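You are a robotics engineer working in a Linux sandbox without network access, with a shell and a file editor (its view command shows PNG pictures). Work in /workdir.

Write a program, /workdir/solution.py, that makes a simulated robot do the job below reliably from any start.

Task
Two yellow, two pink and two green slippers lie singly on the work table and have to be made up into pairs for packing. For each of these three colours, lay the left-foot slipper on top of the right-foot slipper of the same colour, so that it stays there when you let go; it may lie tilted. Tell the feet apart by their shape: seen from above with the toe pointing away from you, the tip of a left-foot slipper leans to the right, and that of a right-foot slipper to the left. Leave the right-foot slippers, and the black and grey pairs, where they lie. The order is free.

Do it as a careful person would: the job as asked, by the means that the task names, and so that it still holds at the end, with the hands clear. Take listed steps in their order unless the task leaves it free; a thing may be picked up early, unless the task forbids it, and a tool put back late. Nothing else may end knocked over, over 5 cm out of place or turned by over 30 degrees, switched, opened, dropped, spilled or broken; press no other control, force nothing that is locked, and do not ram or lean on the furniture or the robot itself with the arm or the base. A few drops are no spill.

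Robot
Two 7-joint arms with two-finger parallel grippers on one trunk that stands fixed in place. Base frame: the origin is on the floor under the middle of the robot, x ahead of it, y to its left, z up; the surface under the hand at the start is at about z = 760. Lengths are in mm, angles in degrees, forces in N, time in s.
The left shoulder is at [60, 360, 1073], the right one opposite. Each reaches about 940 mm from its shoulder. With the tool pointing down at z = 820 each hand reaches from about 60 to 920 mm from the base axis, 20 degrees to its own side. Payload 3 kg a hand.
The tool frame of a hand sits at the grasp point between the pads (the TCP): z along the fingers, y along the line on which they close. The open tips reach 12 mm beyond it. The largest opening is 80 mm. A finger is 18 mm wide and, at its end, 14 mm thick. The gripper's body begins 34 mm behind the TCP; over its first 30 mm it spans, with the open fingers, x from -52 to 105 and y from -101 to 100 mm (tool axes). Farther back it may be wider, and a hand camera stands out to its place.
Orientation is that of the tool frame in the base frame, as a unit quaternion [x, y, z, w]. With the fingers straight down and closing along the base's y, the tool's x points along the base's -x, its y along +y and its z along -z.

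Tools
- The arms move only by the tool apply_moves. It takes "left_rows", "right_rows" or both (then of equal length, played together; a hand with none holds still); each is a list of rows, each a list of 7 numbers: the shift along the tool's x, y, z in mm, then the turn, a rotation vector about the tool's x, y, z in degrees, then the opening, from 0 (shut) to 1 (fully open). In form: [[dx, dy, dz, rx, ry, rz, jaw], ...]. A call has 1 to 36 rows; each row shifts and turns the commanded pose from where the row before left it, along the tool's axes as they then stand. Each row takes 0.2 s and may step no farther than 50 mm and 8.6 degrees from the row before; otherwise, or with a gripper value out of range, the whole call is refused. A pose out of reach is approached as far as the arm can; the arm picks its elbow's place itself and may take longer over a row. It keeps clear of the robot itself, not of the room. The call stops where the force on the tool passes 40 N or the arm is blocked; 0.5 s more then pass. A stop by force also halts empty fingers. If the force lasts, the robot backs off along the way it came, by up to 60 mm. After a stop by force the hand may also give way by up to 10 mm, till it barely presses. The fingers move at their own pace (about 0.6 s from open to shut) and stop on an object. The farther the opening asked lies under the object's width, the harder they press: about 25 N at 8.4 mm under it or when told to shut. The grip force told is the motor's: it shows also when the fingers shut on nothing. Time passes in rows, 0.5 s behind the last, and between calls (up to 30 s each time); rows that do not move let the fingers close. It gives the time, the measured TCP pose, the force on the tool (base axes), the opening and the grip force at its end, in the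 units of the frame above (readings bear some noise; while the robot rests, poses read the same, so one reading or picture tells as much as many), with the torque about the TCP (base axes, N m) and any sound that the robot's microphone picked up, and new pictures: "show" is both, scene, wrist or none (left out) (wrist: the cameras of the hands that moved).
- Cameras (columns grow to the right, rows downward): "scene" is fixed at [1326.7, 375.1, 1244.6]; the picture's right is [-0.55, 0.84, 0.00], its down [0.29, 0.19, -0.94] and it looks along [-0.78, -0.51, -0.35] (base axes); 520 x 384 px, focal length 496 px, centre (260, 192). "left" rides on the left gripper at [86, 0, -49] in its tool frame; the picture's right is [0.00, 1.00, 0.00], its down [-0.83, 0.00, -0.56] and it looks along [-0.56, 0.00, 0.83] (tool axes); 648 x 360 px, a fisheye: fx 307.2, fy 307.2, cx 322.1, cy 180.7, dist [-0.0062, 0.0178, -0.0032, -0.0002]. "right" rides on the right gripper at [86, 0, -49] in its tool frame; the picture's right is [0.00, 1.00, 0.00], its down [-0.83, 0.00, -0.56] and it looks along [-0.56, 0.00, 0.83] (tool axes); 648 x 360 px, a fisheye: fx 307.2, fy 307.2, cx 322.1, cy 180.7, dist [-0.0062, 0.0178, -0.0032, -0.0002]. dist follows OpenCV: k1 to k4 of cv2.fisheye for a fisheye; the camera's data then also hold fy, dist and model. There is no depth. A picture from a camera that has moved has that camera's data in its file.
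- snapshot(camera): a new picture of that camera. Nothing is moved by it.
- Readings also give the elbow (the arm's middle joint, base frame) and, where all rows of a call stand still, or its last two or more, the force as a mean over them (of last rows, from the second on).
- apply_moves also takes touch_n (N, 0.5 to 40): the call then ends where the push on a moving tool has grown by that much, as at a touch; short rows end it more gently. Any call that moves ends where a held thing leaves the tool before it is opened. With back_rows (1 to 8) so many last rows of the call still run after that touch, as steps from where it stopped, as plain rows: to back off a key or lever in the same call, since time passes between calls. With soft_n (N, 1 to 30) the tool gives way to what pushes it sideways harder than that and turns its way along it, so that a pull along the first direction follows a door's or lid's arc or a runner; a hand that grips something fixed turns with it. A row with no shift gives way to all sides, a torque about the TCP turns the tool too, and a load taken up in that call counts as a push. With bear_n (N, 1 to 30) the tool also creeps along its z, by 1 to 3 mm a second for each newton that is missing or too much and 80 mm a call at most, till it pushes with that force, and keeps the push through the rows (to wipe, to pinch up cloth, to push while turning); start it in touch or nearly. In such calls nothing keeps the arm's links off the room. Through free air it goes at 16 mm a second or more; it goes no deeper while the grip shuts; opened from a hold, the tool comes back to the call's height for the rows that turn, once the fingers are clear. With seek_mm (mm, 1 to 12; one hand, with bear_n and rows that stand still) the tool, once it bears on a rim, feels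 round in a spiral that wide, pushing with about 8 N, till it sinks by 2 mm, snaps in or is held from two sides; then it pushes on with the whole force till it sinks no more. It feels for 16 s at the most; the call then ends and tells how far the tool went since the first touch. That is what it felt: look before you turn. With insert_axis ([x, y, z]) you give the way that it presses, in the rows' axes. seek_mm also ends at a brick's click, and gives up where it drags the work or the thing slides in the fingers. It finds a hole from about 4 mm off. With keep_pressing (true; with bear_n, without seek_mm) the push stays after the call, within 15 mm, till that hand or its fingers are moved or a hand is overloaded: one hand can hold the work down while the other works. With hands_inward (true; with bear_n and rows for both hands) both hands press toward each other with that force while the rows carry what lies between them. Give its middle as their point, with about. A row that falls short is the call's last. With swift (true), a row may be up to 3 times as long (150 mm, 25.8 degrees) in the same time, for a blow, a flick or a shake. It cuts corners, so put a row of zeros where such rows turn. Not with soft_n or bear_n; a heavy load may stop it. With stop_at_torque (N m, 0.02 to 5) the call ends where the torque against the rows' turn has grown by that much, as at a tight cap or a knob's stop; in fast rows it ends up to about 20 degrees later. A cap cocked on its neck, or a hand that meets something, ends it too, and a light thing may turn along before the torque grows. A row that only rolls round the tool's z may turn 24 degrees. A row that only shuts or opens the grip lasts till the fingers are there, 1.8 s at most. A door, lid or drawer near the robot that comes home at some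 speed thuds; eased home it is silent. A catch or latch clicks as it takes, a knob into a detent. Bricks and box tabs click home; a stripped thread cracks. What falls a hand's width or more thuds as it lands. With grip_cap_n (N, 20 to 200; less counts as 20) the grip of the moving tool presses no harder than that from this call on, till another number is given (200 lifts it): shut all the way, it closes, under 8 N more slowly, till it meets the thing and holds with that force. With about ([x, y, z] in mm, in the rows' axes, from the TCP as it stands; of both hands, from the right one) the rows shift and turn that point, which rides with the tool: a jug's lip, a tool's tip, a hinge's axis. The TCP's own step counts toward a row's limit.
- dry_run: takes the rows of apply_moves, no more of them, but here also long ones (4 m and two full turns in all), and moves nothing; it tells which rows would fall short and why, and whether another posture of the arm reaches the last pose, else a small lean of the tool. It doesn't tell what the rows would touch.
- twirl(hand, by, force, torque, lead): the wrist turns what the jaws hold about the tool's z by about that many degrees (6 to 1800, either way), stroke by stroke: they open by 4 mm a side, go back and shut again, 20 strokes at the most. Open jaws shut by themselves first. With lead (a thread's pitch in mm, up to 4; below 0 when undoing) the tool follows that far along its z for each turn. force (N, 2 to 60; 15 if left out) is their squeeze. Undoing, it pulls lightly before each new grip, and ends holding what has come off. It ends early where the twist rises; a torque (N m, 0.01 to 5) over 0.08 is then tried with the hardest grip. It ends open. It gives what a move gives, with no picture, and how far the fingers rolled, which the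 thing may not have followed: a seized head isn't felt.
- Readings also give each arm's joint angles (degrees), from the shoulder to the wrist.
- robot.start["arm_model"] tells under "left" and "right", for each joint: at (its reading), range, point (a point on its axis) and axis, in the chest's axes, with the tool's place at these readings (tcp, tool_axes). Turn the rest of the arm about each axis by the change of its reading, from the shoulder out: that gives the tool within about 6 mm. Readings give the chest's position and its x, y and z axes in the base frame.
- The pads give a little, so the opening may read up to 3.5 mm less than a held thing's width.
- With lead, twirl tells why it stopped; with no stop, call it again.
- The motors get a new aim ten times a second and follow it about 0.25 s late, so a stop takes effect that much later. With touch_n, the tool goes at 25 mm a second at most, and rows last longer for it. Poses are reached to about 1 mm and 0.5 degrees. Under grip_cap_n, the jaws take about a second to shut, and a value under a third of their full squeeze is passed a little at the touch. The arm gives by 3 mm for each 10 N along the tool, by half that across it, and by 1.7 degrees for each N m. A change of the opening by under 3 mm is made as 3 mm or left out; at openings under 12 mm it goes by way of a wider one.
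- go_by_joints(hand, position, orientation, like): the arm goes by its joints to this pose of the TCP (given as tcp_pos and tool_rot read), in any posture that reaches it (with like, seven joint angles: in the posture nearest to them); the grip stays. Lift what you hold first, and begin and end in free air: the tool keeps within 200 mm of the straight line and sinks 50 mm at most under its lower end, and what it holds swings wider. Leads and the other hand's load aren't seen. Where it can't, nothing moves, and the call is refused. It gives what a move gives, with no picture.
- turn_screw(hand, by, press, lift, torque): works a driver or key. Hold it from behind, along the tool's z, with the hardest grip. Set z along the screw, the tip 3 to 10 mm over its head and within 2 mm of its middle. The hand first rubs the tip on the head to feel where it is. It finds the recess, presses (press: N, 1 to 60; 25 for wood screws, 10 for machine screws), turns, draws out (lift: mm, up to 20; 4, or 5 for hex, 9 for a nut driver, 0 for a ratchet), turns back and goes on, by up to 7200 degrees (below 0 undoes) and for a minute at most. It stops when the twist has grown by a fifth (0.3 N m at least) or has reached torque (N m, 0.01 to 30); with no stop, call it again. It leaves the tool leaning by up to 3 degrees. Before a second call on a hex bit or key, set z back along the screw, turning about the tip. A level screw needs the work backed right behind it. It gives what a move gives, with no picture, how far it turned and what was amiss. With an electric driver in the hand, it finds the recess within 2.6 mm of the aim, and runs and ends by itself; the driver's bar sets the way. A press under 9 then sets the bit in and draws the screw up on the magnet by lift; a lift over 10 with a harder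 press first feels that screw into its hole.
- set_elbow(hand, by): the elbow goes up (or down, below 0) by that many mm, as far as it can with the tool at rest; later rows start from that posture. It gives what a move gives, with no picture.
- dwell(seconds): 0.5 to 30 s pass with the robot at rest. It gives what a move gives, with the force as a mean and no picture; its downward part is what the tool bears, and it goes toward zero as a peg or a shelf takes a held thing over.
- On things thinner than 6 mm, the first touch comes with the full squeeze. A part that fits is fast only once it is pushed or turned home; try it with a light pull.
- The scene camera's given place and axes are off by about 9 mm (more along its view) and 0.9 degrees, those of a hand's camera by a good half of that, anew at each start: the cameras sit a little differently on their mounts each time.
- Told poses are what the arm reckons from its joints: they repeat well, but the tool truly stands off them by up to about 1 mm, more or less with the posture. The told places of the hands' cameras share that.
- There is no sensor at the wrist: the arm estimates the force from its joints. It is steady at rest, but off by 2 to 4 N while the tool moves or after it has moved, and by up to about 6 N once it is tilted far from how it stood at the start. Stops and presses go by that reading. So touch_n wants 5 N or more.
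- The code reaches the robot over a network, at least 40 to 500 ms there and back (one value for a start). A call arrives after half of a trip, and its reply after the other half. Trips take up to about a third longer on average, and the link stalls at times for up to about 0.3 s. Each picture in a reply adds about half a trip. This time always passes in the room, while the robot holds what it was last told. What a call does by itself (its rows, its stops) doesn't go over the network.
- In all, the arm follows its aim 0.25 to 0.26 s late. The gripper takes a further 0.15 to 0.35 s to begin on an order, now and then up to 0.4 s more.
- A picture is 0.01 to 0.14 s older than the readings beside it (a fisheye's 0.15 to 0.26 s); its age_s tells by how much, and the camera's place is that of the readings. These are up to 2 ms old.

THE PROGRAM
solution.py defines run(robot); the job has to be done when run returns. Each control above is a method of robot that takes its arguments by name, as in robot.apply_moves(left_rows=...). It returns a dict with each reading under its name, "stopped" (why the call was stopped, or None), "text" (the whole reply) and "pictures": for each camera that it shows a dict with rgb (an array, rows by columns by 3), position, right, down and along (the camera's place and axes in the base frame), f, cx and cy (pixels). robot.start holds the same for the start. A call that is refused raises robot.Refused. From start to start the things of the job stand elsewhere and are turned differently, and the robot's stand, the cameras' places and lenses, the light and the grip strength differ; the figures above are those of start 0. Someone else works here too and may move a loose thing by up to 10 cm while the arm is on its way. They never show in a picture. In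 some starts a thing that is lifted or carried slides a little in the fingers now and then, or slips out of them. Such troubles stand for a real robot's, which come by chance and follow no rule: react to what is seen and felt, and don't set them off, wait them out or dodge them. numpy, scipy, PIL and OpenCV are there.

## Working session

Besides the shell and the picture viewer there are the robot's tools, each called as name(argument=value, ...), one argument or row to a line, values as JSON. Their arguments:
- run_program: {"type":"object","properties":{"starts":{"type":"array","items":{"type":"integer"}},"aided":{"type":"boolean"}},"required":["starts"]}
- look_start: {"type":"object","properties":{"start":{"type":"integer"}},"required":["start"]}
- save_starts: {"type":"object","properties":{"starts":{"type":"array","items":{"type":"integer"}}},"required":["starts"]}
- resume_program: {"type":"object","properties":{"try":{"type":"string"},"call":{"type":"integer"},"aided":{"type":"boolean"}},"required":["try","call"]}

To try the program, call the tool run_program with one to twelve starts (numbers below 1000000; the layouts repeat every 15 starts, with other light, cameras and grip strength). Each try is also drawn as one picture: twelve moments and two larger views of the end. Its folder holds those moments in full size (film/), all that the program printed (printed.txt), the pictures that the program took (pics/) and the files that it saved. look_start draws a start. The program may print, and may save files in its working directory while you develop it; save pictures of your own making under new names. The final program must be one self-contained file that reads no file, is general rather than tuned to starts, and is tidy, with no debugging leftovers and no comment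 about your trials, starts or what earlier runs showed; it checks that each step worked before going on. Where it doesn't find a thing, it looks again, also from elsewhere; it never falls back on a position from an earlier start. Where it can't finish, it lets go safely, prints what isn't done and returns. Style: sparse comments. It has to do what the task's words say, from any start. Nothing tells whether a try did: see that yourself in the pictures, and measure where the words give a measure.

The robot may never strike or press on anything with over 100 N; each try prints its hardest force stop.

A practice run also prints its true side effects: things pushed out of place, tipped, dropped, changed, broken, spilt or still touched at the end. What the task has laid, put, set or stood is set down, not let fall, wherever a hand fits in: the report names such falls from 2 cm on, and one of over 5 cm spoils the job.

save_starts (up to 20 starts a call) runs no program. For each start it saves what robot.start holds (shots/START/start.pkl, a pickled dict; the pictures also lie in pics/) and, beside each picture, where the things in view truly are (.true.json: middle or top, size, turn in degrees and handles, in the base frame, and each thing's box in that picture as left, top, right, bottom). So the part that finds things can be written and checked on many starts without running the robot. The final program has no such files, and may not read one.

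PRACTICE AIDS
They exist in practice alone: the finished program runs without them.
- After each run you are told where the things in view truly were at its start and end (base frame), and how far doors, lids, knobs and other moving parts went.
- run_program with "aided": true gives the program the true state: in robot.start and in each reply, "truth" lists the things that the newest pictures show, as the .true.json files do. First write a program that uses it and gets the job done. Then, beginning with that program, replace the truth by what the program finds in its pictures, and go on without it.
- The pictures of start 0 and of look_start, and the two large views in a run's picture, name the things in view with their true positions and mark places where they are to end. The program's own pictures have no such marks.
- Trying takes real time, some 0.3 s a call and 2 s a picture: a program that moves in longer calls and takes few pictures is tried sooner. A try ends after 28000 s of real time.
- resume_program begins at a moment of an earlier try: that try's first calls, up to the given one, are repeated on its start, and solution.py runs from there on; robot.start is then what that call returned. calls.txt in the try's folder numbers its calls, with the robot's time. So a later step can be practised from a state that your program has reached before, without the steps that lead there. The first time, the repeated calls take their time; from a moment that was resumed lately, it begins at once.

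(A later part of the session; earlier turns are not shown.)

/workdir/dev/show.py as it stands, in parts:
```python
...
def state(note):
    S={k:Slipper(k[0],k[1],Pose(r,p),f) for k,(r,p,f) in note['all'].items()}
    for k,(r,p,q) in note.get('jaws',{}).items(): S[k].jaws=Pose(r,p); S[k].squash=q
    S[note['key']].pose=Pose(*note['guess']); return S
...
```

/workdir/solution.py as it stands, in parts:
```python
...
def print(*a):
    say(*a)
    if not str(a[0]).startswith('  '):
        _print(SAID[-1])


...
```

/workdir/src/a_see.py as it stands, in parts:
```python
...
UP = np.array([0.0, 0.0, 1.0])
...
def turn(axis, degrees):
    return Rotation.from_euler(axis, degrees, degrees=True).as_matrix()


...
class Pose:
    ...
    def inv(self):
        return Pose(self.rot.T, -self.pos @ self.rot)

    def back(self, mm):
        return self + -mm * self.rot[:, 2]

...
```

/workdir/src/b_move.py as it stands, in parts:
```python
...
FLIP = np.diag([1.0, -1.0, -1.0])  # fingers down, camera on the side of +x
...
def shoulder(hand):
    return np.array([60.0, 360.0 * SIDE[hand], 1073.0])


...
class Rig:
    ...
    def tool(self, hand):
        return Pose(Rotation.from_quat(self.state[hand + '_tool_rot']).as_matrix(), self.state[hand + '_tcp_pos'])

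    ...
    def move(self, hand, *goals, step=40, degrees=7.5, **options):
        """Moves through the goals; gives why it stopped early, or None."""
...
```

```bash
cd /workdir && cat dev/show.py dev/stats.py dev/lib.py dev/t5.py dev/t6.py; ls runs/011_start9 runs/012_start9; cat runs/011_start9/said.txt | head -120; cat runs/012_start9/printed.txt | head -40
```

```text
from lib import *
def load(run):
    LOG,NOTES=pickle.load(open(run+'/log.pkl','rb'))
    return LOG,NOTES
def mk(LOG,i,mounts=None):
    e=LOG[i]; last={x['name']:x['mount'] for x in LOG}
    return View(e['name'],e['picture'],(mounts or last)[e['name']],e['parts'])
def state(note):
    S={k:Slipper(k[0],k[1],Pose(r,p),f) for k,(r,p,f) in note['all'].items()}
    for k,(r,p,q) in note.get('jaws',{}).items(): S[k].jaws=Pose(r,p); S[k].squash=q
    S[note['key']].pose=Pose(*note['guess']); return S
if __name__=='__main__':
    LOG,NOTES=load(sys.argv[1]); ims=[]
    print({x['name']:np.r_[x['mount'][:3],np.degrees(x['mount'][3:])] for x in LOG})
    for a in sys.argv[2:]:
        maps=a.endswith('m'); i=int(a.rstrip('m'))
        n=[n for n in NOTES if i in n['views']] or NOTES[:1]
        im=draw(mk(LOG,i),state(n[-1]).values(),1.5,maps); cv2.putText(im,a,(5,25),0,0.8,(255,255,255),2); ims.append(im)
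    sheet(ims,2)
import sys,re,numpy as np,collections
np.set_printoptions(precision=2,suppress=True,linewidth=200)
for run in sys.argv[1:]:
    D=collections.defaultdict(list); st=[]
    for l in open(run+'/said.txt'):
        m=re.match(r'\s+t (\d+) v(\d+) (\w[-+])1 share ([\d.]+) seen (\d+) moved ([\d.]+)(?: err \[(.*)\] yaw (\S+))?',l)
        if m: D[m[3]].append([float(m[4]),int(m[5]),float(m[6])]+([float(x) for x in m[7].split()]+[float(m[8])] if m[7] else [0]*4))
        if 'stack' in l: st.append(re.sub(r'\s+',' ',l.strip()[6:]))
    print(run.split('/')[-1],' '.join(f'{k}{np.array(v)[:,0].min():.2f}/{np.median(np.array(v)[:,0]):.2f} n{np.array(v)[:,1].min():.0f} e{np.abs(np.array(v)[:,3:6]).max():.0f}' for k,v in D.items()))
    print('    ',' | '.join(st))
import sys,pickle,json,time
sys.path.insert(0,'src')
from a_see import *
np.set_printoptions(precision=2,suppress=True,linewidth=170)
def true_slipper(t):
    return lying(t['name'].split()[0],LEFT if 'left' in t['name'] else RIGHT,t['centre'][0],t['centre'][1],t['yaw']+90)
def draw(view,slippers,K=1,maps=False):
    im=view.rgb[:,:,::-1].astype(np.uint8).copy()
    if maps:
        m=view.maps; im=(np.clip(m['yellow'][...,None]*[0,255,255]+m['pink'][...,None]*[200,100,255]+m['green'][...,None]*[0,200,0],0,255)*0.75+im*0.25).astype(np.uint8)
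    im[view.free==0]=im[view.free==0]//2+np.array([60,0,0],np.uint8)
    im=cv2.resize(im,None,fx=K,fy=K,interpolation=cv2.INTER_CUBIC)
    for s in slippers:
        o=Outline(view,s)
        for p in o.points: cv2.circle(im,tuple(np.round((p+.5)*K-.5).astype(int)),1,(0,0,255) if s.foot==LEFT else (255,80,0),-1)
    return im
def sheet(ims,cols=2,name='tmp/a.png'):
    h=max(i.shape[0] for i in ims); w=max(i.shape[1] for i in ims)
    ims=[np.pad(i,((0,h-i.shape[0]),(0,w-i.shape[1]),(0,0))) for i in ims]
    while len(ims)%cols: ims.append(np.zeros_like(ims[0]))
    cv2.imwrite(name,np.vstack([np.hstack(ims[i:i+cols]) for i in range(0,len(ims),cols)]))
import sys; sys.path.insert(0,'dev')
from lib import *
exec(open('src/b_move.py').read())
for s in range(15):
    T={}
    for c in ['scene','left','right']:
        for t in json.load(open(f'shots/{s}/pics/000_{c}.true.json'))['things']:
            if t['name'].split()[0] in SCALE: T[t['name']]=true_slipper(t)
    out=f'{s:2d} '
    t0=time.time()
    for c in SCALE:
        L,R=T[c+' left-foot slipper'],T[c+' right-foot slipper']; oth=[x for x in T.values() if x.colour!=c]
        p=best_plan(L,R,oth)
        if p.cost==np.inf:
            spot=L.pose@Pose(turn('z',180),[0,0,0]); p=best_plan(L,R,oth,(0,),spot); out+=f'[turn {p.hand} {p.wall} {p.lean} {p.cost:.0f}] '; L.pose=spot; p=best_plan(L,R,oth)
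        pick=L.pose@p.pinch(L); place=p.goal(L,R)@p.pinch(L); o='left' if p.hand=='right' else 'right'
        w=watch_pose(o,(L.middle+R.middle)/2+UP*60,p.hand,[pick.pos,place.pos]); overhead_pose(p.hand,L.middle,pick.rot)
        out+=f'{c[0]}: {p.hand[0]} w{p.wall:+d} a{p.lean} way{p.way:+d} c{p.cost:.0f} d{stretch(p.hand,pick):.0f}/{stretch(p.hand,place):.0f} {w.pos.round().astype(int)} | '
        L.pose=p.goal(L,R)
    print(out,round(time.time()-t0,1))
import sys; sys.path.insert(0,'dev')
from lib import *
exec(open('src/b_move.py').read())
def layout(s):
    T={}
    for c in ['scene','left','right']:
        for t in json.load(open(f'shots/{s}/pics/000_{c}.true.json'))['things']:
            if t['name'].split()[0] in SCALE: T[t['name']]=true_slipper(t)
    return T
if __name__=='__main__':
  ims=[]
  for s in range(15):
    T=layout(s)
    im=np.full((420,400,3),255,np.uint8)
    P=lambda p:np.c_[(350-p[:,1])*0.5,(1050-p[:,0])*0.5].astype(np.int32)
    for n,t in T.items():
        col={'g':(0,160,0),'y':(0,190,220),'p':(180,100,255)}[n[0]]
        cv2.polylines(im,[P(t.world(MESH[120:180]))],True,col,2 if t.foot==LEFT else 1)
        cv2.polylines(im,[P(t.world(MESH[300:325])),P(t.world(MESH[-25:]))],False,col,1)
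    cv2.putText(im,str(s),(5,20),0,0.7,(0,0,0)); ims.append(im)
    c='yellow'
    L,R=T[c+' left-foot slipper'],T[c+' right-foot slipper']; oth=[x for x in T.values() if x.colour!=c]
    out=''
    for wall in (1,-1):
      for way in (1,-1):
        p=Plan('left',wall,30,way)
        pick,place=L.pose@p.pinch(L),p.goal(L,R)@p.pinch(L)
        r=[min(clearance('left',q,22,cloud([o])) for o in [R]+oth) for q in (pick,pick.back(20),pick.back(45),place,place.back(40))]
        out+=f' w{wall}way{way} {np.round(r).astype(int)}'
    print(s,out)
  sheet(ims,5)
runs/011_start9:
calls.txt
film
film.png
log.pkl
pics
printed.txt
said.txt
solution.py

runs/012_start9:
calls.txt
film
film.png
printed.txt
solution.py
green right -1 30 1 0
   t 56 v7 g+1 share 0.81 seen 328 moved 0.9 err [ 0.1  0.1 -0.7] yaw 0.4 tilt 0.0/0.0
   t 56 v7 g-1 share 0.83 seen 304 moved 0.5 err [ 0.3 -0.9 -0.2] yaw -0.0 tilt 0.0/0.0
   t 64 v9 g+1 share 0.80 seen 278 moved 0.8 err [-0.1 -0.2 -0.6] yaw 0.2 tilt 0.0/0.0
   t 64 v9 g-1 share 0.80 seen 223 moved 2.3 err [-0.8 -1.9 -0.1] yaw 0.4 tilt 0.0/0.0
   t 69 v11 g+1 share 0.76 seen 250 moved 0.7 err [-0.2 -0.1 -0.5] yaw -0.1 tilt 0.0/0.0
   t 69 v11 g-1 share 0.82 seen 207 moved 0.8 err [-1.2 -2.  -0. ] yaw 0.6 tilt 0.0/0.0
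   t 80 v13 g+1 share 0.86 seen 249 moved 13.2 err [ 0.5 -2.3 -2.2] yaw 1.8 tilt 5.6/3.0
   t 80 v13 g-1 share 0.84 seen 296 moved 1.3 err [-0.5 -1.7  0.2] yaw 0.3 tilt 0.1/0.0
   off 76.7 165.7 8.3 0.30
   t 93 v16 g+1 share 0.84 seen 203 moved 4.4 err [ 1.1 -1.9 -2.2] yaw 0.8 tilt 19.0/19.0
   t 93 v16 g-1 share 0.84 seen 202 moved 2.3 err [-0.3 -0.8 -0.4] yaw -0.2 tilt 0.0/0.0
   off 4.8 1.0 14.5 0.30
   t 98 stop: stopped in row 6 (right hand): the force on the tool changed by as much as was asked; the commanded pose now lies on the row's line, as far along as the tool got
   t 99 v19 g+1 share 0.83 seen 181 moved 2.4 err [ 2.  -2.  -2.9] yaw 1.1 tilt 19.5/19.0
   t 99 v19 g-1 share 0.86 seen 182 moved 0.7 err [-0.9 -0.7 -1.2] yaw -0.3 tilt 0.0/0.0
   off 0.79 0.09 4.1 0.30
   t 111 v22 g+1 share 0.86 seen 296 moved 6.6 err [-0.1 -1.1 -1.1] yaw 0.5 tilt 18.3/19.0
   t 111 v22 g-1 share 0.88 seen 169 moved 0.8 err [-0.4 -0.5 -0.3] yaw -0.1 tilt 0.0/0.0
   stack [-27.6   5.9  98.2] [ -1.4 -18.4   0. ]
yellow left 1 30 1 16
   t 127 v25 y+1 share 0.91 seen 272 moved 0.4 err [-0.2 -0.2  0.2] yaw 0.5 tilt 0.0/0.0
   t 127 v25 y-1 share 0.86 seen 253 moved 0.7 err [-0.7 -1.4  0.1] yaw 0.1 tilt 0.0/0.0
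   t 135 v27 y+1 share 0.90 seen 187 moved 38.6 err [-0.1 -0.1  0.2] yaw -0.1 tilt 0.0/0.0
   t 135 v27 y-1 share 0.88 seen 221 moved 0.2 err [-0.8 -1.5 -0. ] yaw 0.1 tilt 0.0/0.0
a yellow slipper has been moved
   t 175 v29 g+1 share 0.81 seen 326 moved 1.3 err [ 0.4 -0.7 -0.7] yaw 0.4 tilt 18.5/19.0
   t 175 v29 g-1 share 0.90 seen 316 moved 2.0 err [-0.6 -1.1 -0.3] yaw 0.4 tilt 0.0/0.0
   t 175 v29 y-1 share 0.84 seen 462 moved 0.7 err [-0.9 -2.  -0.1] yaw 0.0 tilt 0.0/0.0
   t 175 v29 y+1 share 0.85 seen 486 moved 1.3 err [-0.3 -0.4  0. ] yaw 0.3 tilt 0.0/0.0
   t 175 v29 p+1 share 0.71 seen 631 moved 0.3 err [-0.7 -0.3 -0.4] yaw 0.5 tilt 0.0/0.0
   t 175 v29 p-1 share 0.66 seen 579 moved 0.5 err [ 0.  -1.7 -0.2] yaw 0.1 tilt 0.0/0.0
yellow left 1 30 1 9
   t 185 v36 y+1 share 0.90 seen 267 moved 0.5 err [-0.2 -0.2  0.1] yaw 0.2 tilt 0.0/0.0
   t 185 v36 y-1 share 0.84 seen 276 moved 0.7 err [-0.9 -1.6 -0.3] yaw 0.2 tilt 0.0/0.0
   t 193 v38 y+1 share 0.91 seen 186 moved 0.6 err [-0.3 -0.6  0.1] yaw 0.1 tilt 0.0/0.0
   t 193 v38 y-1 share 0.88 seen 231 moved 0.7 err [-1.  -2.  -0.1] yaw 0.0 tilt 0.0/0.0
   t 198 v40 y+1 share 0.90 seen 142 moved 0.3 err [-0.3 -0.8  0.1] yaw 0.1 tilt 0.0/0.0
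   t 198 v40 y-1 share 0.87 seen 171 moved 0.2 err [-1.  -2.1 -0.2] yaw 0.0 tilt 0.0/0.0
   t 209 v42 y+1 share 0.93 seen 194 moved 4.3 err [-1.  -0.7 -2. ] yaw -1.0 tilt 2.4/3.0
   t 209 v42 y-1 share 0.89 seen 285 moved 0.4 err [-1. -2.  0.] yaw -0.0 tilt 0.0/0.0
   off 8.2 102.1 28.6 0.30
   t 219 v45 y+1 share 0.89 seen 179 moved 3.1 err [-1.  -1.6 -1.5] yaw -1.0 tilt 20.0/19.0
   t 219 v45 y-1 share 0.93 seen 155 moved 0.8 err [-1.1 -2.2 -0.1] yaw 0.2 tilt 0.0/0.0
   off 5.4 0.46 15.9 0.31
   t 224 stop: stopped in row 6 (left hand): the force on the tool changed by as much as was asked; the commanded pose now lies on the row's line, as far along as the tool got
   t 225 v48 y+1 share 0.94 seen 157 moved 2.1 err [-0.6 -1.2 -1. ] yaw -0.6 tilt 19.6/19.0
   t 225 v48 y-1 share 0.93 seen 135 moved 1.6 err [-1.4 -2.2 -0. ] yaw -0.0 tilt 0.0/0.0
   off 3.4 0.10 4.1 0.31
the left hand fell short of its goal
the left hand fell short of its goal
green pair: done
yellow pair: done
pink pair: NOT done
t: 233.1
left_tcp_pos: [401.6, -263.4, 897.1]
left_tool_rot: [0.91, -0.056, 0.409, -0.053]
left_wrist_force: [0.5, -0.7, -0.5]
left_torque: [0.09, 0.0, 0.18]
left_opening: 25.6
left_finger_force: 0.1
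left_joint angles: [60.1, 38.5, 11.5, 95.5, -71.8, 56.7, -70.3]
left_elbow: [175.0, 126.1, 1270.0]
left hand out of reach, approached as far as the arm can: row 1 (row 1: the arm would meet the other arm; short by 31.0 mm and 0.0 degrees)
right_tcp_pos: [445.2, -391.0, 1109.0]
right_tool_rot: [-0.642, 0.765, 0.029, 0.035]
right_wrist_force: [0.6, 1.4, -2.0]
right_torque: [-0.05, 0.23, -0.06]
right_opening: 26.5
right_finger_force: 0.1
right_joint angles: [-43.5, -36.1, 31.4, 142.1, 24.3, 72.0, -105.4]
right_elbow: [-4.2, -240.2, 1370.0]
left joints allow a turn about the tool's z of: [140.0, -50.0]
chest position: [0.1, 0.1, 1073.1]
chest axes: [[1.0, 0.0, 0.0], [0.0, 1.0, 0.0], [0.0, 0.0, 1.0]]
left hand would fall short: row 1 (row 1: the arm would meet the other arm; short by 78.0 mm and 0.0 degrees; another posture of the arm reaches the last pose)
dict_keys(['stopped', 'text', 'left hand would fall short', 'pictures'])
t: 234.3
left_tcp_pos: [401.6, -263.5, 897.1]
left_tool_rot: [0.91, -0.056, 0.409, -0.053]
left_wrist_force: [0.5, -0.7, -0.5]
left_torque: [0.09, 0.01, 0.18]
left_opening: 25.6
left_finger_force: 0.0
left_joint angles: [60.1, 38.5, 11.5, 95.5, -71.8, 56.7, -70.3]
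left_elbow: [175.0, 126.1, 1270.0]
left hand out of reach, approached as far as the arm can: row 1 (row 1: the arm would meet the other arm; short by 26.0 mm and 0.0 degrees)
right_tcp_pos: [445.2, -391.0, 1109.0]
right_tool_rot: [-0.642, 0.765, 0.029, 0.035]
right_wrist_force: [0.8, 1.6, -1.8]
right_torque: [-0.07, 0.24, -0.05]
right_opening: 26.5
right_finger_force: 0.1
right_joint angles: [-43.5, -36.1, 31.4, 142.1, 24.3, 72.0, -105.4]
```

View /workdir/runs/011_start9/film.png

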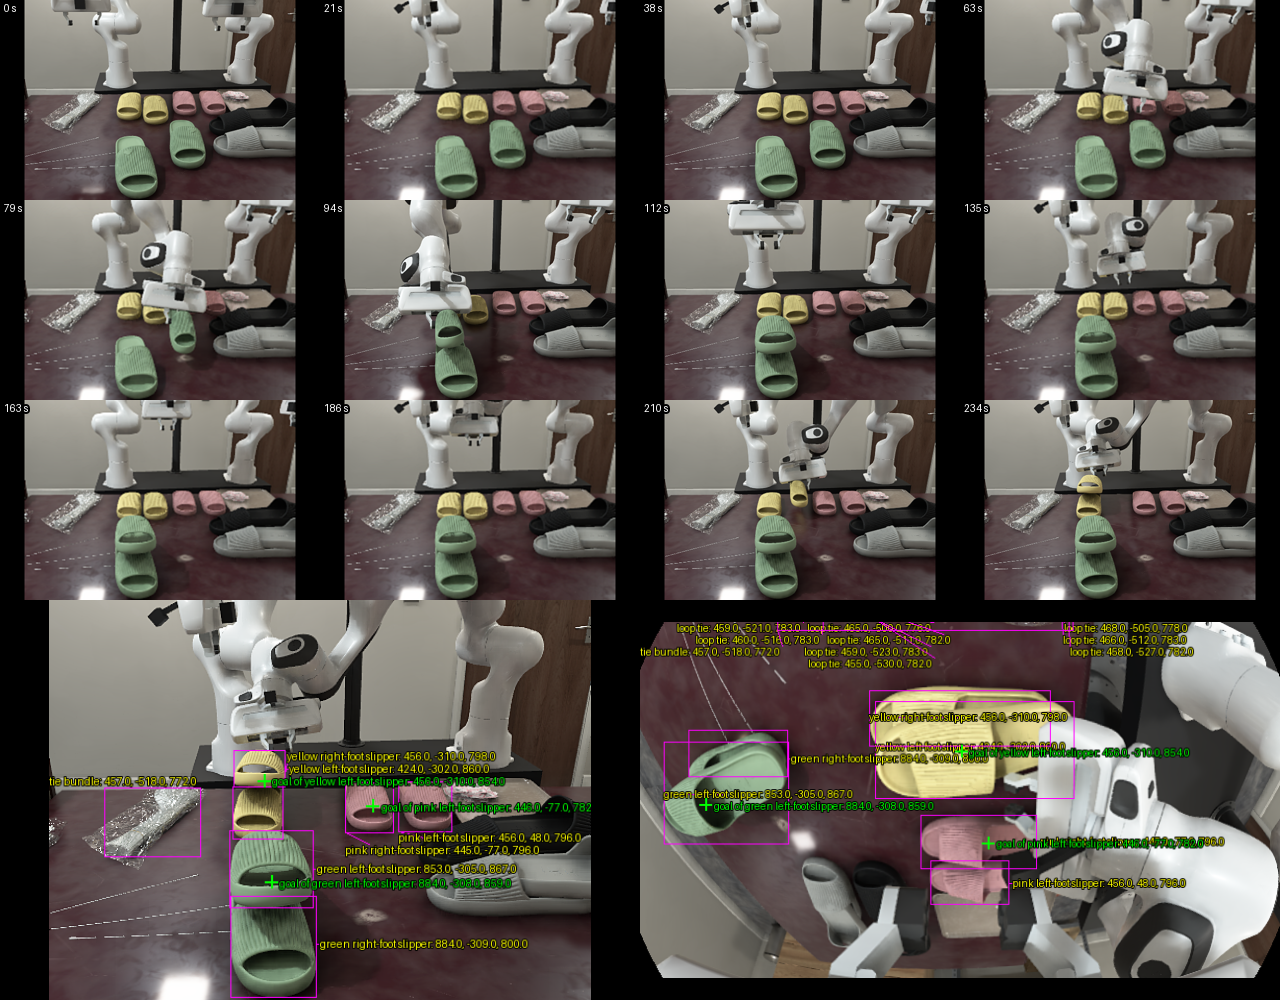

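```bash
cd /workdir && python dev/t5.py
```

```text
 0 g: r w-1 a30 way+1 c0 d645/566 [ 749  253 1152] | y: l w+1 a30 way+1 c15 d492/505 [ 493 -421 1104] | p: r w-1 a30 way+1 c12 d499/342 [ 425  407 1126] |  0.8
 1 g: r w-1 a30 way+1 c0 d664/548 [ 774  307 1129] | y: r w+1 a30 way-1 c2 d415/297 [ 460  277 1198] | p: r w-1 a30 way+1 c1 d517/373 [ 420  442 1126] |  0.8
 2 g: r w-1 a30 way+1 c0 d549/434 [ 702  177 1129] | y: l w+1 a30 way-1 c4 d482/607 [ 446 -391 1109] | p: r w-1 a30 way+1 c3 d429/286 [ 367  355 1126] |  1.0
 3 g: r w-1 a30 way-1 c1 d571/634 [ 765  153 1152] | y: r w+1 a30 way-1 c3 d320/283 [ 458  142 1198] | p: l w-1 a30 way+1 c11 d343/382 [ 389 -368 1173] |  0.8
 4 g: r w-1 a30 way-1 c0 d606/659 [ 760  251 1129] | y: l w+1 a30 way+1 c14 d424/431 [ 429 -383 1104] | p: r w-1 a30 way+1 c1 d524/381 [ 398  443 1126] |  0.8
 5 g: r w-1 a30 way+1 c0 d625/555 [ 737  214 1129] | y: l w+1 a30 way+1 c3 d459/512 [ 549 -412 1104] | p: r w-1 a30 way+1 c0 d529/386 [ 439  425 1126] |  1.1
 6 g: r w-1 a30 way-1 c0 d537/589 [ 734   89 1129] | y: l w+1 a30 way+1 c17 d530/551 [ 446 -391 1109] | p: l w-1 a30 way+1 c4 d338/379 [ 394 -374 1173] |  0.8
 7 [turn left -1 10 34] g: r w-1 a50 way-1 c6 d700/702 [ 765  374 1152] | y: l w+1 a30 way+1 c13 d413/433 [ 517 -329 1104] | p: r w-1 a30 way+1 c2 d542/398 [ 550  442 1126] |  0.6
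 8 g: r w-1 a30 way+1 c10 d589/430 [ 726  167 1129] | y: l w+1 a30 way+1 c16 d487/517 [ 543 -440 1104] | p: r w-1 a30 way+1 c3 d423/279 [ 366  348 1126] |  0.9
 9 g: r w-1 a30 way+1 c0 d591/603 [ 716   95 1152] | y: l w+1 a30 way+1 c17 d571/585 [ 446 -391 1109] | p: l w-1 a30 way+1 c2 d382/417 [ 450 -386 1173] |  0.7
10 g: r w-1 a30 way+1 c0 d632/555 [ 779  268 1129] | y: r w+1 a30 way-1 c0 d384/344 [ 489  238 1198] | p: r w-1 a30 way+1 c0 d488/344 [ 411  409 1126] |  1.0
11 g: r w-1 a30 way-1 c0 d563/670 [ 732   98 1152] | y: l w+1 a30 way+1 c17 d560/577 [ 446 -391 1109] | p: l w-1 a30 way+1 c2 d368/407 [ 425 -391 1173] |  0.7
12 g: r w-1 a30 way+1 c0 d672/556 [ 776  323 1129] | y: l w+1 a30 way+1 c3 d452/541 [ 503 -421 1127] | p: r w-1 a30 way+1 c1 d525/381 [ 367  448 1126] |  0.8
13 g: r w-1 a30 way+1 c0 d671/540 [ 750  235 1129] | y: l w+1 a30 way+1 c2 d476/452 [ 473 -400 1104] | p: r w-1 a30 way+1 c1 d565/421 [ 482  441 1126] |  0.8
14 g: r w-1 a50 way-1 c12 d627/702 [ 780  242 1129] | y: l w+1 a30 way+1 c15 d526/555 [ 558 -446 1104] | p: r w-1 a30 way+1 c2 d461/321 [ 438  366 1126] |  0.7
```

```bash
cd /workdir && tail -30 runs/012_start9/solution.py; tail -n +40 runs/012_start9/printed.txt | head -50; tail -12 runs/011_start9/calls.txt | cut -c1-250
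```

```text
def run(robot):
    print(robot.start['text'])
    r=robot.dry_run(left_rows=[[60,0,-50,0,0,0,0.3]])
    print(r['text']); print(r.keys())
    r=robot.apply_moves(left_rows=[[20,0,-17,0,0,0,0.3]]*3)
    print(r['text'], r['stopped'])
right_joint angles: [-43.5, -36.1, 31.4, 142.1, 24.3, 72.0, -105.4]
right_elbow: [-4.2, -240.2, 1370.0]
left joints allow a turn about the tool's z of: [140.0, -50.0]
chest position: [0.1, 0.1, 1073.1]
chest axes: [[1.0, 0.0, 0.0], [0.0, 1.0, 0.0], [0.0, 0.0, 1.0]] None
120 220.2 s snapshot
121 221.6 s apply_moves
122 224.0 s apply_moves
123 225.2 s dwell
124 225.5 s snapshot
125 226.0 s snapshot
126 226.5 s snapshot
127 228.2 s apply_moves
128 229.4 s dwell
129 232.2 s apply_moves
130 233.1 s apply_moves
131 234.1 s apply_moves
```

```bash
cd /workdir && cat > dev/exp2.py <<'EOF'


def run(robot):
    rig = Rig(robot)
    rig.opening = {'left': 26, 'right': 26}
    def dry(hand, goal):
        c = rig.tool(hand).inv() @ goal
        r = robot.dry_run(**{hand + '_rows': [[*c.pos, *Rotation.from_matrix(c.rot).as_rotvec(degrees=True), 0.3]]})
        print('   ', r['text'].strip().split('\n')[-1][:200])
    def tests():
        print(rig.tool('right').pos.round(), rig.state['right_elbow'], rig.tool('left').pos.round(), rig.state['left_elbow'])
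        t = rig.tool('left')
        dry('left', t + UP * 120)
        dry('left', t + [60, 0, 120])
        dry('left', t + [0, 60, 120])
        dry('left', t + [-30, 0, 0])
        dry('left', t + [0, -30, 0])
        dry('left', t + [0, -60, 0])
    tests()
    for k in range(3):
        print(rig.move('right', rig.tool('right') + [20, -70, 0]))
        tests()
EOF
cat src/a_see.py src/b_move.py dev/exp2.py > solution.py
```

```text
(no output)
```

resume_program(
  try="011_start9",
  call=130,
  aided=true,
)

```text
start 9: the program ran to its end; ended at 244 s after 27 calls; force stops 0; side effects: none; picture: runs/013_start9/film.png
truly, at the start (base frame, mm): yellow left-foot slipper middle [502.0, -209.0, 798.0], turned -92.0 degrees; yellow right-foot slipper middle [455.0, -309.0, 798.0], turned -96.0 degrees; pink left-foot slipper middle [456.0, 48.0, 796.0], turned -95.0 degrees; pink right-foot slipper middle [445.0, -77.0, 796.0], turned -95.0 degrees; green left-foot slipper middle [781.0, -139.0, 800.0], turned -95.0 degrees; green right-foot slipper middle [884.0, -309.0, 800.0], turned -85.0 degrees; loop tie middle [466.0, -512.0, 783.0]; loop tie middle [465.0, -511.0, 782.0]; loop tie middle [460.0, -516.0, 783.0]; loop tie middle [459.0, -521.0, 783.0]; loop tie middle [459.0, -523.0, 783.0]; loop tie middle [458.0, -527.0, 782.0]; loop tie middle [468.0, -505.0, 778.0]; loop tie middle [455.0, -530.0, 782.0]; loop tie middle [465.0, -500.0, 776.0]; black right-foot slipper middle [691.0, 107.0, 801.0], turned -179.0 degrees
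truly, at the end (base frame, mm): yellow left-foot slipper middle [424.0, -302.0, 860.0], turned -96.0 degrees; yellow right-foot slipper middle [456.0, -310.0, 798.0], turned -96.0 degrees; pink left-foot slipper middle [456.0, 48.0, 796.0], turned -95.0 degrees; pink right-foot slipper middle [445.0, -77.0, 796.0], turned -95.0 degrees; green left-foot slipper middle [853.0, -305.0, 867.0], turned -87.0 degrees; green right-foot slipper middle [884.0, -309.0, 800.0], turned -85.0 degrees; loop tie middle [465.0, -500.0, 776.0]; loop tie middle [468.0, -505.0, 778.0]; loop tie middle [465.0, -511.0, 782.0]; loop tie middle [466.0, -512.0, 783.0]; loop tie middle [460.0, -516.0, 783.0]; loop tie middle [459.0, -521.0, 783.0]; loop tie middle [459.0, -523.0, 783.0]; tie bundle middle [457.0, -518.0, 772.0]; loop tie middle [458.0, -527.0, 782.0]; loop tie middle [455.0, -530.0, 782.0]
w 1 (row 1: the arm would meet the other arm; short by 25.0 mm and 0.0 degrees; no clear posture reaches the last pose from here; it does with the tool turned by [10.0, -
    left hand would fall short: row 1 (row 1: the arm would meet the other arm; short by 55.0 mm and 0.0 degrees; no clear posture reaches the last pose from here; it does with the tool turned by [6.0, -1
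None
[ 485. -530. 1109.] [60.8, -333.0, 1398.0] [ 402. -264.  897.] [175.0, 126.1, 1270.0]
    left hand would fall short: row 1 (row 1: the arm would meet the other arm; short by 120.0 mm and 0.0 degrees; another posture of the arm reaches the last pose)
    every row is in reach
    left hand would fall short: row 1 (row 1: the arm would meet the other arm; short by 134.0 mm and 0.0 degrees; another posture of the arm reaches the last pose)
    left hand would fall short: row 1 (row 1: the arm would meet the other arm; short by 30.0 mm and 0.0 degrees; no clear posture reaches the last pose from here; it does with the tool turned by [-10.0, 
    left hand would fall short: row 1 (row 1: the arm would meet the other arm; short by 30.0 mm and 0.0 degrees; no clear posture reaches the last pose from here; it does with the tool turned by [10.0, -
    left hand would fall short: row 1 (row 1: the arm would meet the other arm; short by 60.0 mm and 0.0 degrees; no clear posture reaches the last pose from here; it does with the tool turned by [6.0, -1
None
[ 504. -601. 1108.] [98.0, -371.9, 1397.0] [ 402. -264.  897.] [175.0, 126.1, 1270.0]
    left hand would fall short: row 1 (row 1: the arm would meet the other arm; short by 116.0 mm and 0.0 degrees; another posture of the arm reaches the last pose)
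    every row is in reach
    left hand would fall short: row 1 (row 1: the arm would meet the other arm; short by 127.0 mm and 0.0 degrees; another posture of the arm reaches the last pose)
    left hand would fall short: row 1 (row 1: the arm would meet the other arm; short by 29.0 mm and 0.0 degrees; no clear posture reaches the last pose from here; it does with the tool turned by [-10.0, 
    left hand would fall short: row 1 (row 1: the arm would meet the other arm; short by 25.0 mm and 0.0 degrees; no clear posture reaches the last pose from here; it does with the tool turned by [10.0, -
    left hand would fall short: row 1 (row 1: the arm would meet the other arm; short by 55.0 mm and 0.0 degrees; no clear posture reaches the last pose from here; it does with the tool turned by [6.0, -1
```

```bash
cd /workdir && cat > dev/exp2.py <<'EOF'

import pickle, re
def run(robot):
    rig = Rig(robot)
    rig.opening = {'left': 26, 'right': 26}
    rig.move('left', rig.tool('left') + [100, 0, 120])
    rig.move('right', rig.tool('right') + [40, -170, 0])
    out = []
    def dry(hand, goals):
        last, rows = rig.tool(hand), []
        for g in goals:
            c = last.inv() @ g; last = g
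            rows.append([*c.pos, *Rotation.from_matrix(c.rot).as_rotvec(degrees=True), 0.3])
        r = robot.dry_run(**{hand + '_rows': rows})
        return r['text'].strip().split('\n')[-1]
    for lean, yaw in ((30, 0), (50, 0), (65, 0), (50, -20), (50, 20)):
        for y in (-340, -280, -220, -160):
            line = f'{lean} {yaw} {y}: '
            for z in (850, 930, 1010, 1100):
                rot = turn('z', yaw) @ turn('y', -lean) @ FLIP
                t = dry('left', [Pose(rot, [520, y, z]), Pose(rot, [200, y, z])])
                m = re.search(r'row (\d): (.*?); short by ([\d.]+)', t)
                if m:
                    p = Pose(rot, [200 + float(m[3]), y, z])
                    d = p.back(207).pos - shoulder('right')
                    line += f'| r{m[1]} {m[2][-9:]} x{p.pos[0]:.0f} d{np.linalg.norm(d):.0f} h{np.linalg.norm(d[:2]):.0f} '
                    out.append((lean, yaw, y, z, m[1], m[2], p.pos[0]))
                else:
                    line += '| ok '
            print(line)
    pickle.dump(out, open('out.pkl', 'wb'))
EOF
cat src/a_see.py src/b_move.py dev/exp2.py > solution.py
```

```text
(no output)
```

resume_program(
  try="011_start9",
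  call=130,
  aided=true,
)

```text
start 9: the program ran to its end; ended at 258 s after 82 calls; force stops 0; side effects: none; picture: runs/014_start9/film.png
truly, at the start (base frame, mm): yellow left-foot slipper middle [502.0, -209.0, 798.0], turned -92.0 degrees; yellow right-foot slipper middle [455.0, -309.0, 798.0], turned -96.0 degrees; pink left-foot slipper middle [456.0, 48.0, 796.0], turned -95.0 degrees; pink right-foot slipper middle [445.0, -77.0, 796.0], turned -95.0 degrees; green left-foot slipper middle [781.0, -139.0, 800.0], turned -95.0 degrees; green right-foot slipper middle [884.0, -309.0, 800.0], turned -85.0 degrees; loop tie middle [466.0, -512.0, 783.0]; loop tie middle [465.0, -511.0, 782.0]; loop tie middle [460.0, -516.0, 783.0]; loop tie middle [459.0, -521.0, 783.0]; loop tie middle [459.0, -523.0, 783.0]; loop tie middle [458.0, -527.0, 782.0]; loop tie middle [468.0, -505.0, 778.0]; loop tie middle [455.0, -530.0, 782.0]; loop tie middle [465.0, -500.0, 776.0]; black right-foot slipper middle [691.0, 107.0, 801.0], turned -179.0 degrees
truly, at the end (base frame, mm): yellow left-foot slipper middle [424.0, -302.0, 860.0], turned -96.0 degrees; yellow right-foot slipper middle [456.0, -310.0, 798.0], turned -96.0 degrees; pink left-foot slipper middle [456.0, 48.0, 796.0], turned -95.0 degrees; pink right-foot slipper middle [445.0, -77.0, 796.0], turned -95.0 degrees; green left-foot slipper middle [853.0, -305.0, 867.0], turned -87.0 degrees; green right-foot slipper middle [884.0, -309.0, 800.0], turned -85.0 degrees; loop tie middle [458.0, -527.0, 782.0]; loop tie middle [459.0, -523.0, 783.0]; loop tie middle [459.0, -521.0, 783.0]; loop tie middle [455.0, -530.0, 782.0]; loop tie middle [460.0, -516.0,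 783.0]; loop tie middle [466.0, -512.0, 783.0]; loop tie middle [465.0, -511.0, 782.0]; clear plastic bag middle [471.0, -535.0, 777.0]; loop tie middle [468.0, -505.0, 778.0]; loop tie middle [465.0, -500.0, 776.0]
30 0 -340: | r2 other arm x360 d202 h198 | r2 other arm x394 d234 h231 | r2 other arm x360 d229 h198 | r1 stretched x206 d212 h47 
30 0 -280: | r2 other arm x357 d214 h209 | r2 other arm x344 d201 h197 | r2 other arm x301 d197 h159 | r2 other arm x313 d267 h170 
30 0 -220: | r2 other arm x313 d209 h205 | r2 other arm x303 d201 h198 | r2 other arm x287 d220 h187 | r2 other arm x289 d279 h188 
30 0 -160: | ok | ok | r2 other arm x246 d246 h216 | ok 
50 0 -340: | r2 other arm x393 d197 h176 | r2 other arm x430 d213 h212 | r2 other arm x426 d220 h208 | r2 other arm x360 d215 h143 
50 0 -280: | r2 other arm x386 d206 h186 | r2 other arm x426 d223 h222 | r2 other arm x393 d204 h192 | r2 other arm x321 d206 h130 
50 0 -220: | r2 other arm x220 d166 h140 | r2 other arm x386 d218 h218 | r2 other arm x336 d196 h183 | r2 other arm x279 d221 h152 
50 0 -160: | ok | ok | r2 other arm x269 d218 h206 | r2 other arm x227 d256 h200 
65 0 -340: | r2 other arm x389 d197 h143 | r2 other arm x447 d208 h200 | r2 other arm x461 d216 h214 | r2 other arm x427 d214 h181 
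65 0 -280: | r2 other arm x351 d188 h131 | r2 other arm x440 d216 h208 | r2 other arm x457 d225 h224 | r2 other arm x380 d192 h155 
65 0 -220: | r2 ot's body x241 d195 h140 | r2 other arm x400 d214 h207 | r2 other arm x416 d220 h219 | r2 other arm x319 d194 h157 
65 0 -160: | ok | ok | r2 other arm x267 d202 h201 | r2 other arm x266 d231 h201 
50 -20 -340: | r2 other arm x373 d201 h180 | r2 other arm x410 d214 h214 | r2 other arm x380 d199 h186 | r2 other arm x304 d200 h121 
50 -20 -280: | r2 other arm x256 d168 h142 | r2 other arm x364 d205 h205 | r2 other arm x336 d198 h185 | r2 other arm x300 d228 h162 
50 -20 -220: | ok | r2 other arm x256 d200 h200 | r2 other arm x311 d230 h219 | r2 other arm x281 d262 h207 
50 -20 -160: | ok | ok | ok | ok 
50 20 -340: | r1 stretched x220 d97 h36 | r1 stretched x210 d36 h34 | r1 stretched x209 d78 h34 | r1 stretched x222 d164 h37 
50 20 -280: | r2 other arm x387 d201 h180 | r2 other arm x420 d213 h213 | r2 other arm x437 d240 h229 | r2 other arm x359 d221 h152 
50 20 -220: | r2 other arm x376 d208 h188 | r2 other arm x417 d225 h225 | r2 other arm x381 d205 h192 | r2 other arm x313 d209 h135 
50 20 -160: | ok | r2 other arm x376 d222 h222 | r2 other arm x324 d198 h186 | r2 other arm x257 d222 h153
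```

```bash
cd /workdir && cat runs/014_start9/printed.txt
```

```text
30 0 -340: | r2 other arm x360 d202 h198 | r2 other arm x394 d234 h231 | r2 other arm x360 d229 h198 | r1 stretched x206 d212 h47 
30 0 -280: | r2 other arm x357 d214 h209 | r2 other arm x344 d201 h197 | r2 other arm x301 d197 h159 | r2 other arm x313 d267 h170 
30 0 -220: | r2 other arm x313 d209 h205 | r2 other arm x303 d201 h198 | r2 other arm x287 d220 h187 | r2 other arm x289 d279 h188 
30 0 -160: | ok | ok | r2 other arm x246 d246 h216 | ok 
50 0 -340: | r2 other arm x393 d197 h176 | r2 other arm x430 d213 h212 | r2 other arm x426 d220 h208 | r2 other arm x360 d215 h143 
50 0 -280: | r2 other arm x386 d206 h186 | r2 other arm x426 d223 h222 | r2 other arm x393 d204 h192 | r2 other arm x321 d206 h130 
50 0 -220: | r2 other arm x220 d166 h140 | r2 other arm x386 d218 h218 | r2 other arm x336 d196 h183 | r2 other arm x279 d221 h152 
50 0 -160: | ok | ok | r2 other arm x269 d218 h206 | r2 other arm x227 d256 h200 
65 0 -340: | r2 other arm x389 d197 h143 | r2 other arm x447 d208 h200 | r2 other arm x461 d216 h214 | r2 other arm x427 d214 h181 
65 0 -280: | r2 other arm x351 d188 h131 | r2 other arm x440 d216 h208 | r2 other arm x457 d225 h224 | r2 other arm x380 d192 h155 
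65 0 -220: | r2 ot's body x241 d195 h140 | r2 other arm x400 d214 h207 | r2 other arm x416 d220 h219 | r2 other arm x319 d194 h157 
65 0 -160: | ok | ok | r2 other arm x267 d202 h201 | r2 other arm x266 d231 h201 
50 -20 -340: | r2 other arm x373 d201 h180 | r2 other arm x410 d214 h214 | r2 other arm x380 d199 h186 | r2 other arm x304 d200 h121 
50 -20 -280: | r2 other arm x256 d168 h142 | r2 other arm x364 d205 h205 | r2 other arm x336 d198 h185 | r2 other arm x300 d228 h162 
50 -20 -220: | ok | r2 other arm x256 d200 h200 | r2 other arm x311 d230 h219 | r2 other arm x281 d262 h207 
50 -20 -160: | ok | ok | ok | ok 
50 20 -340: | r1 stretched x220 d97 h36 | r1 stretched x210 d36 h34 | r1 stretched x209 d78 h34 | r1 stretched x222 d164 h37 
50 20 -280: | r2 other arm x387 d201 h180 | r2 other arm x420 d213 h213 | r2 other arm x437 d240 h229 | r2 other arm x359 d221 h152 
50 20 -220: | r2 other arm x376 d208 h188 | r2 other arm x417 d225 h225 | r2 other arm x381 d205 h192 | r2 other arm x313 d209 h135 
50 20 -160: | ok | r2 other arm x376 d222 h222 | r2 other arm x324 d198 h186 | r2 other arm x257 d222 h153 
```

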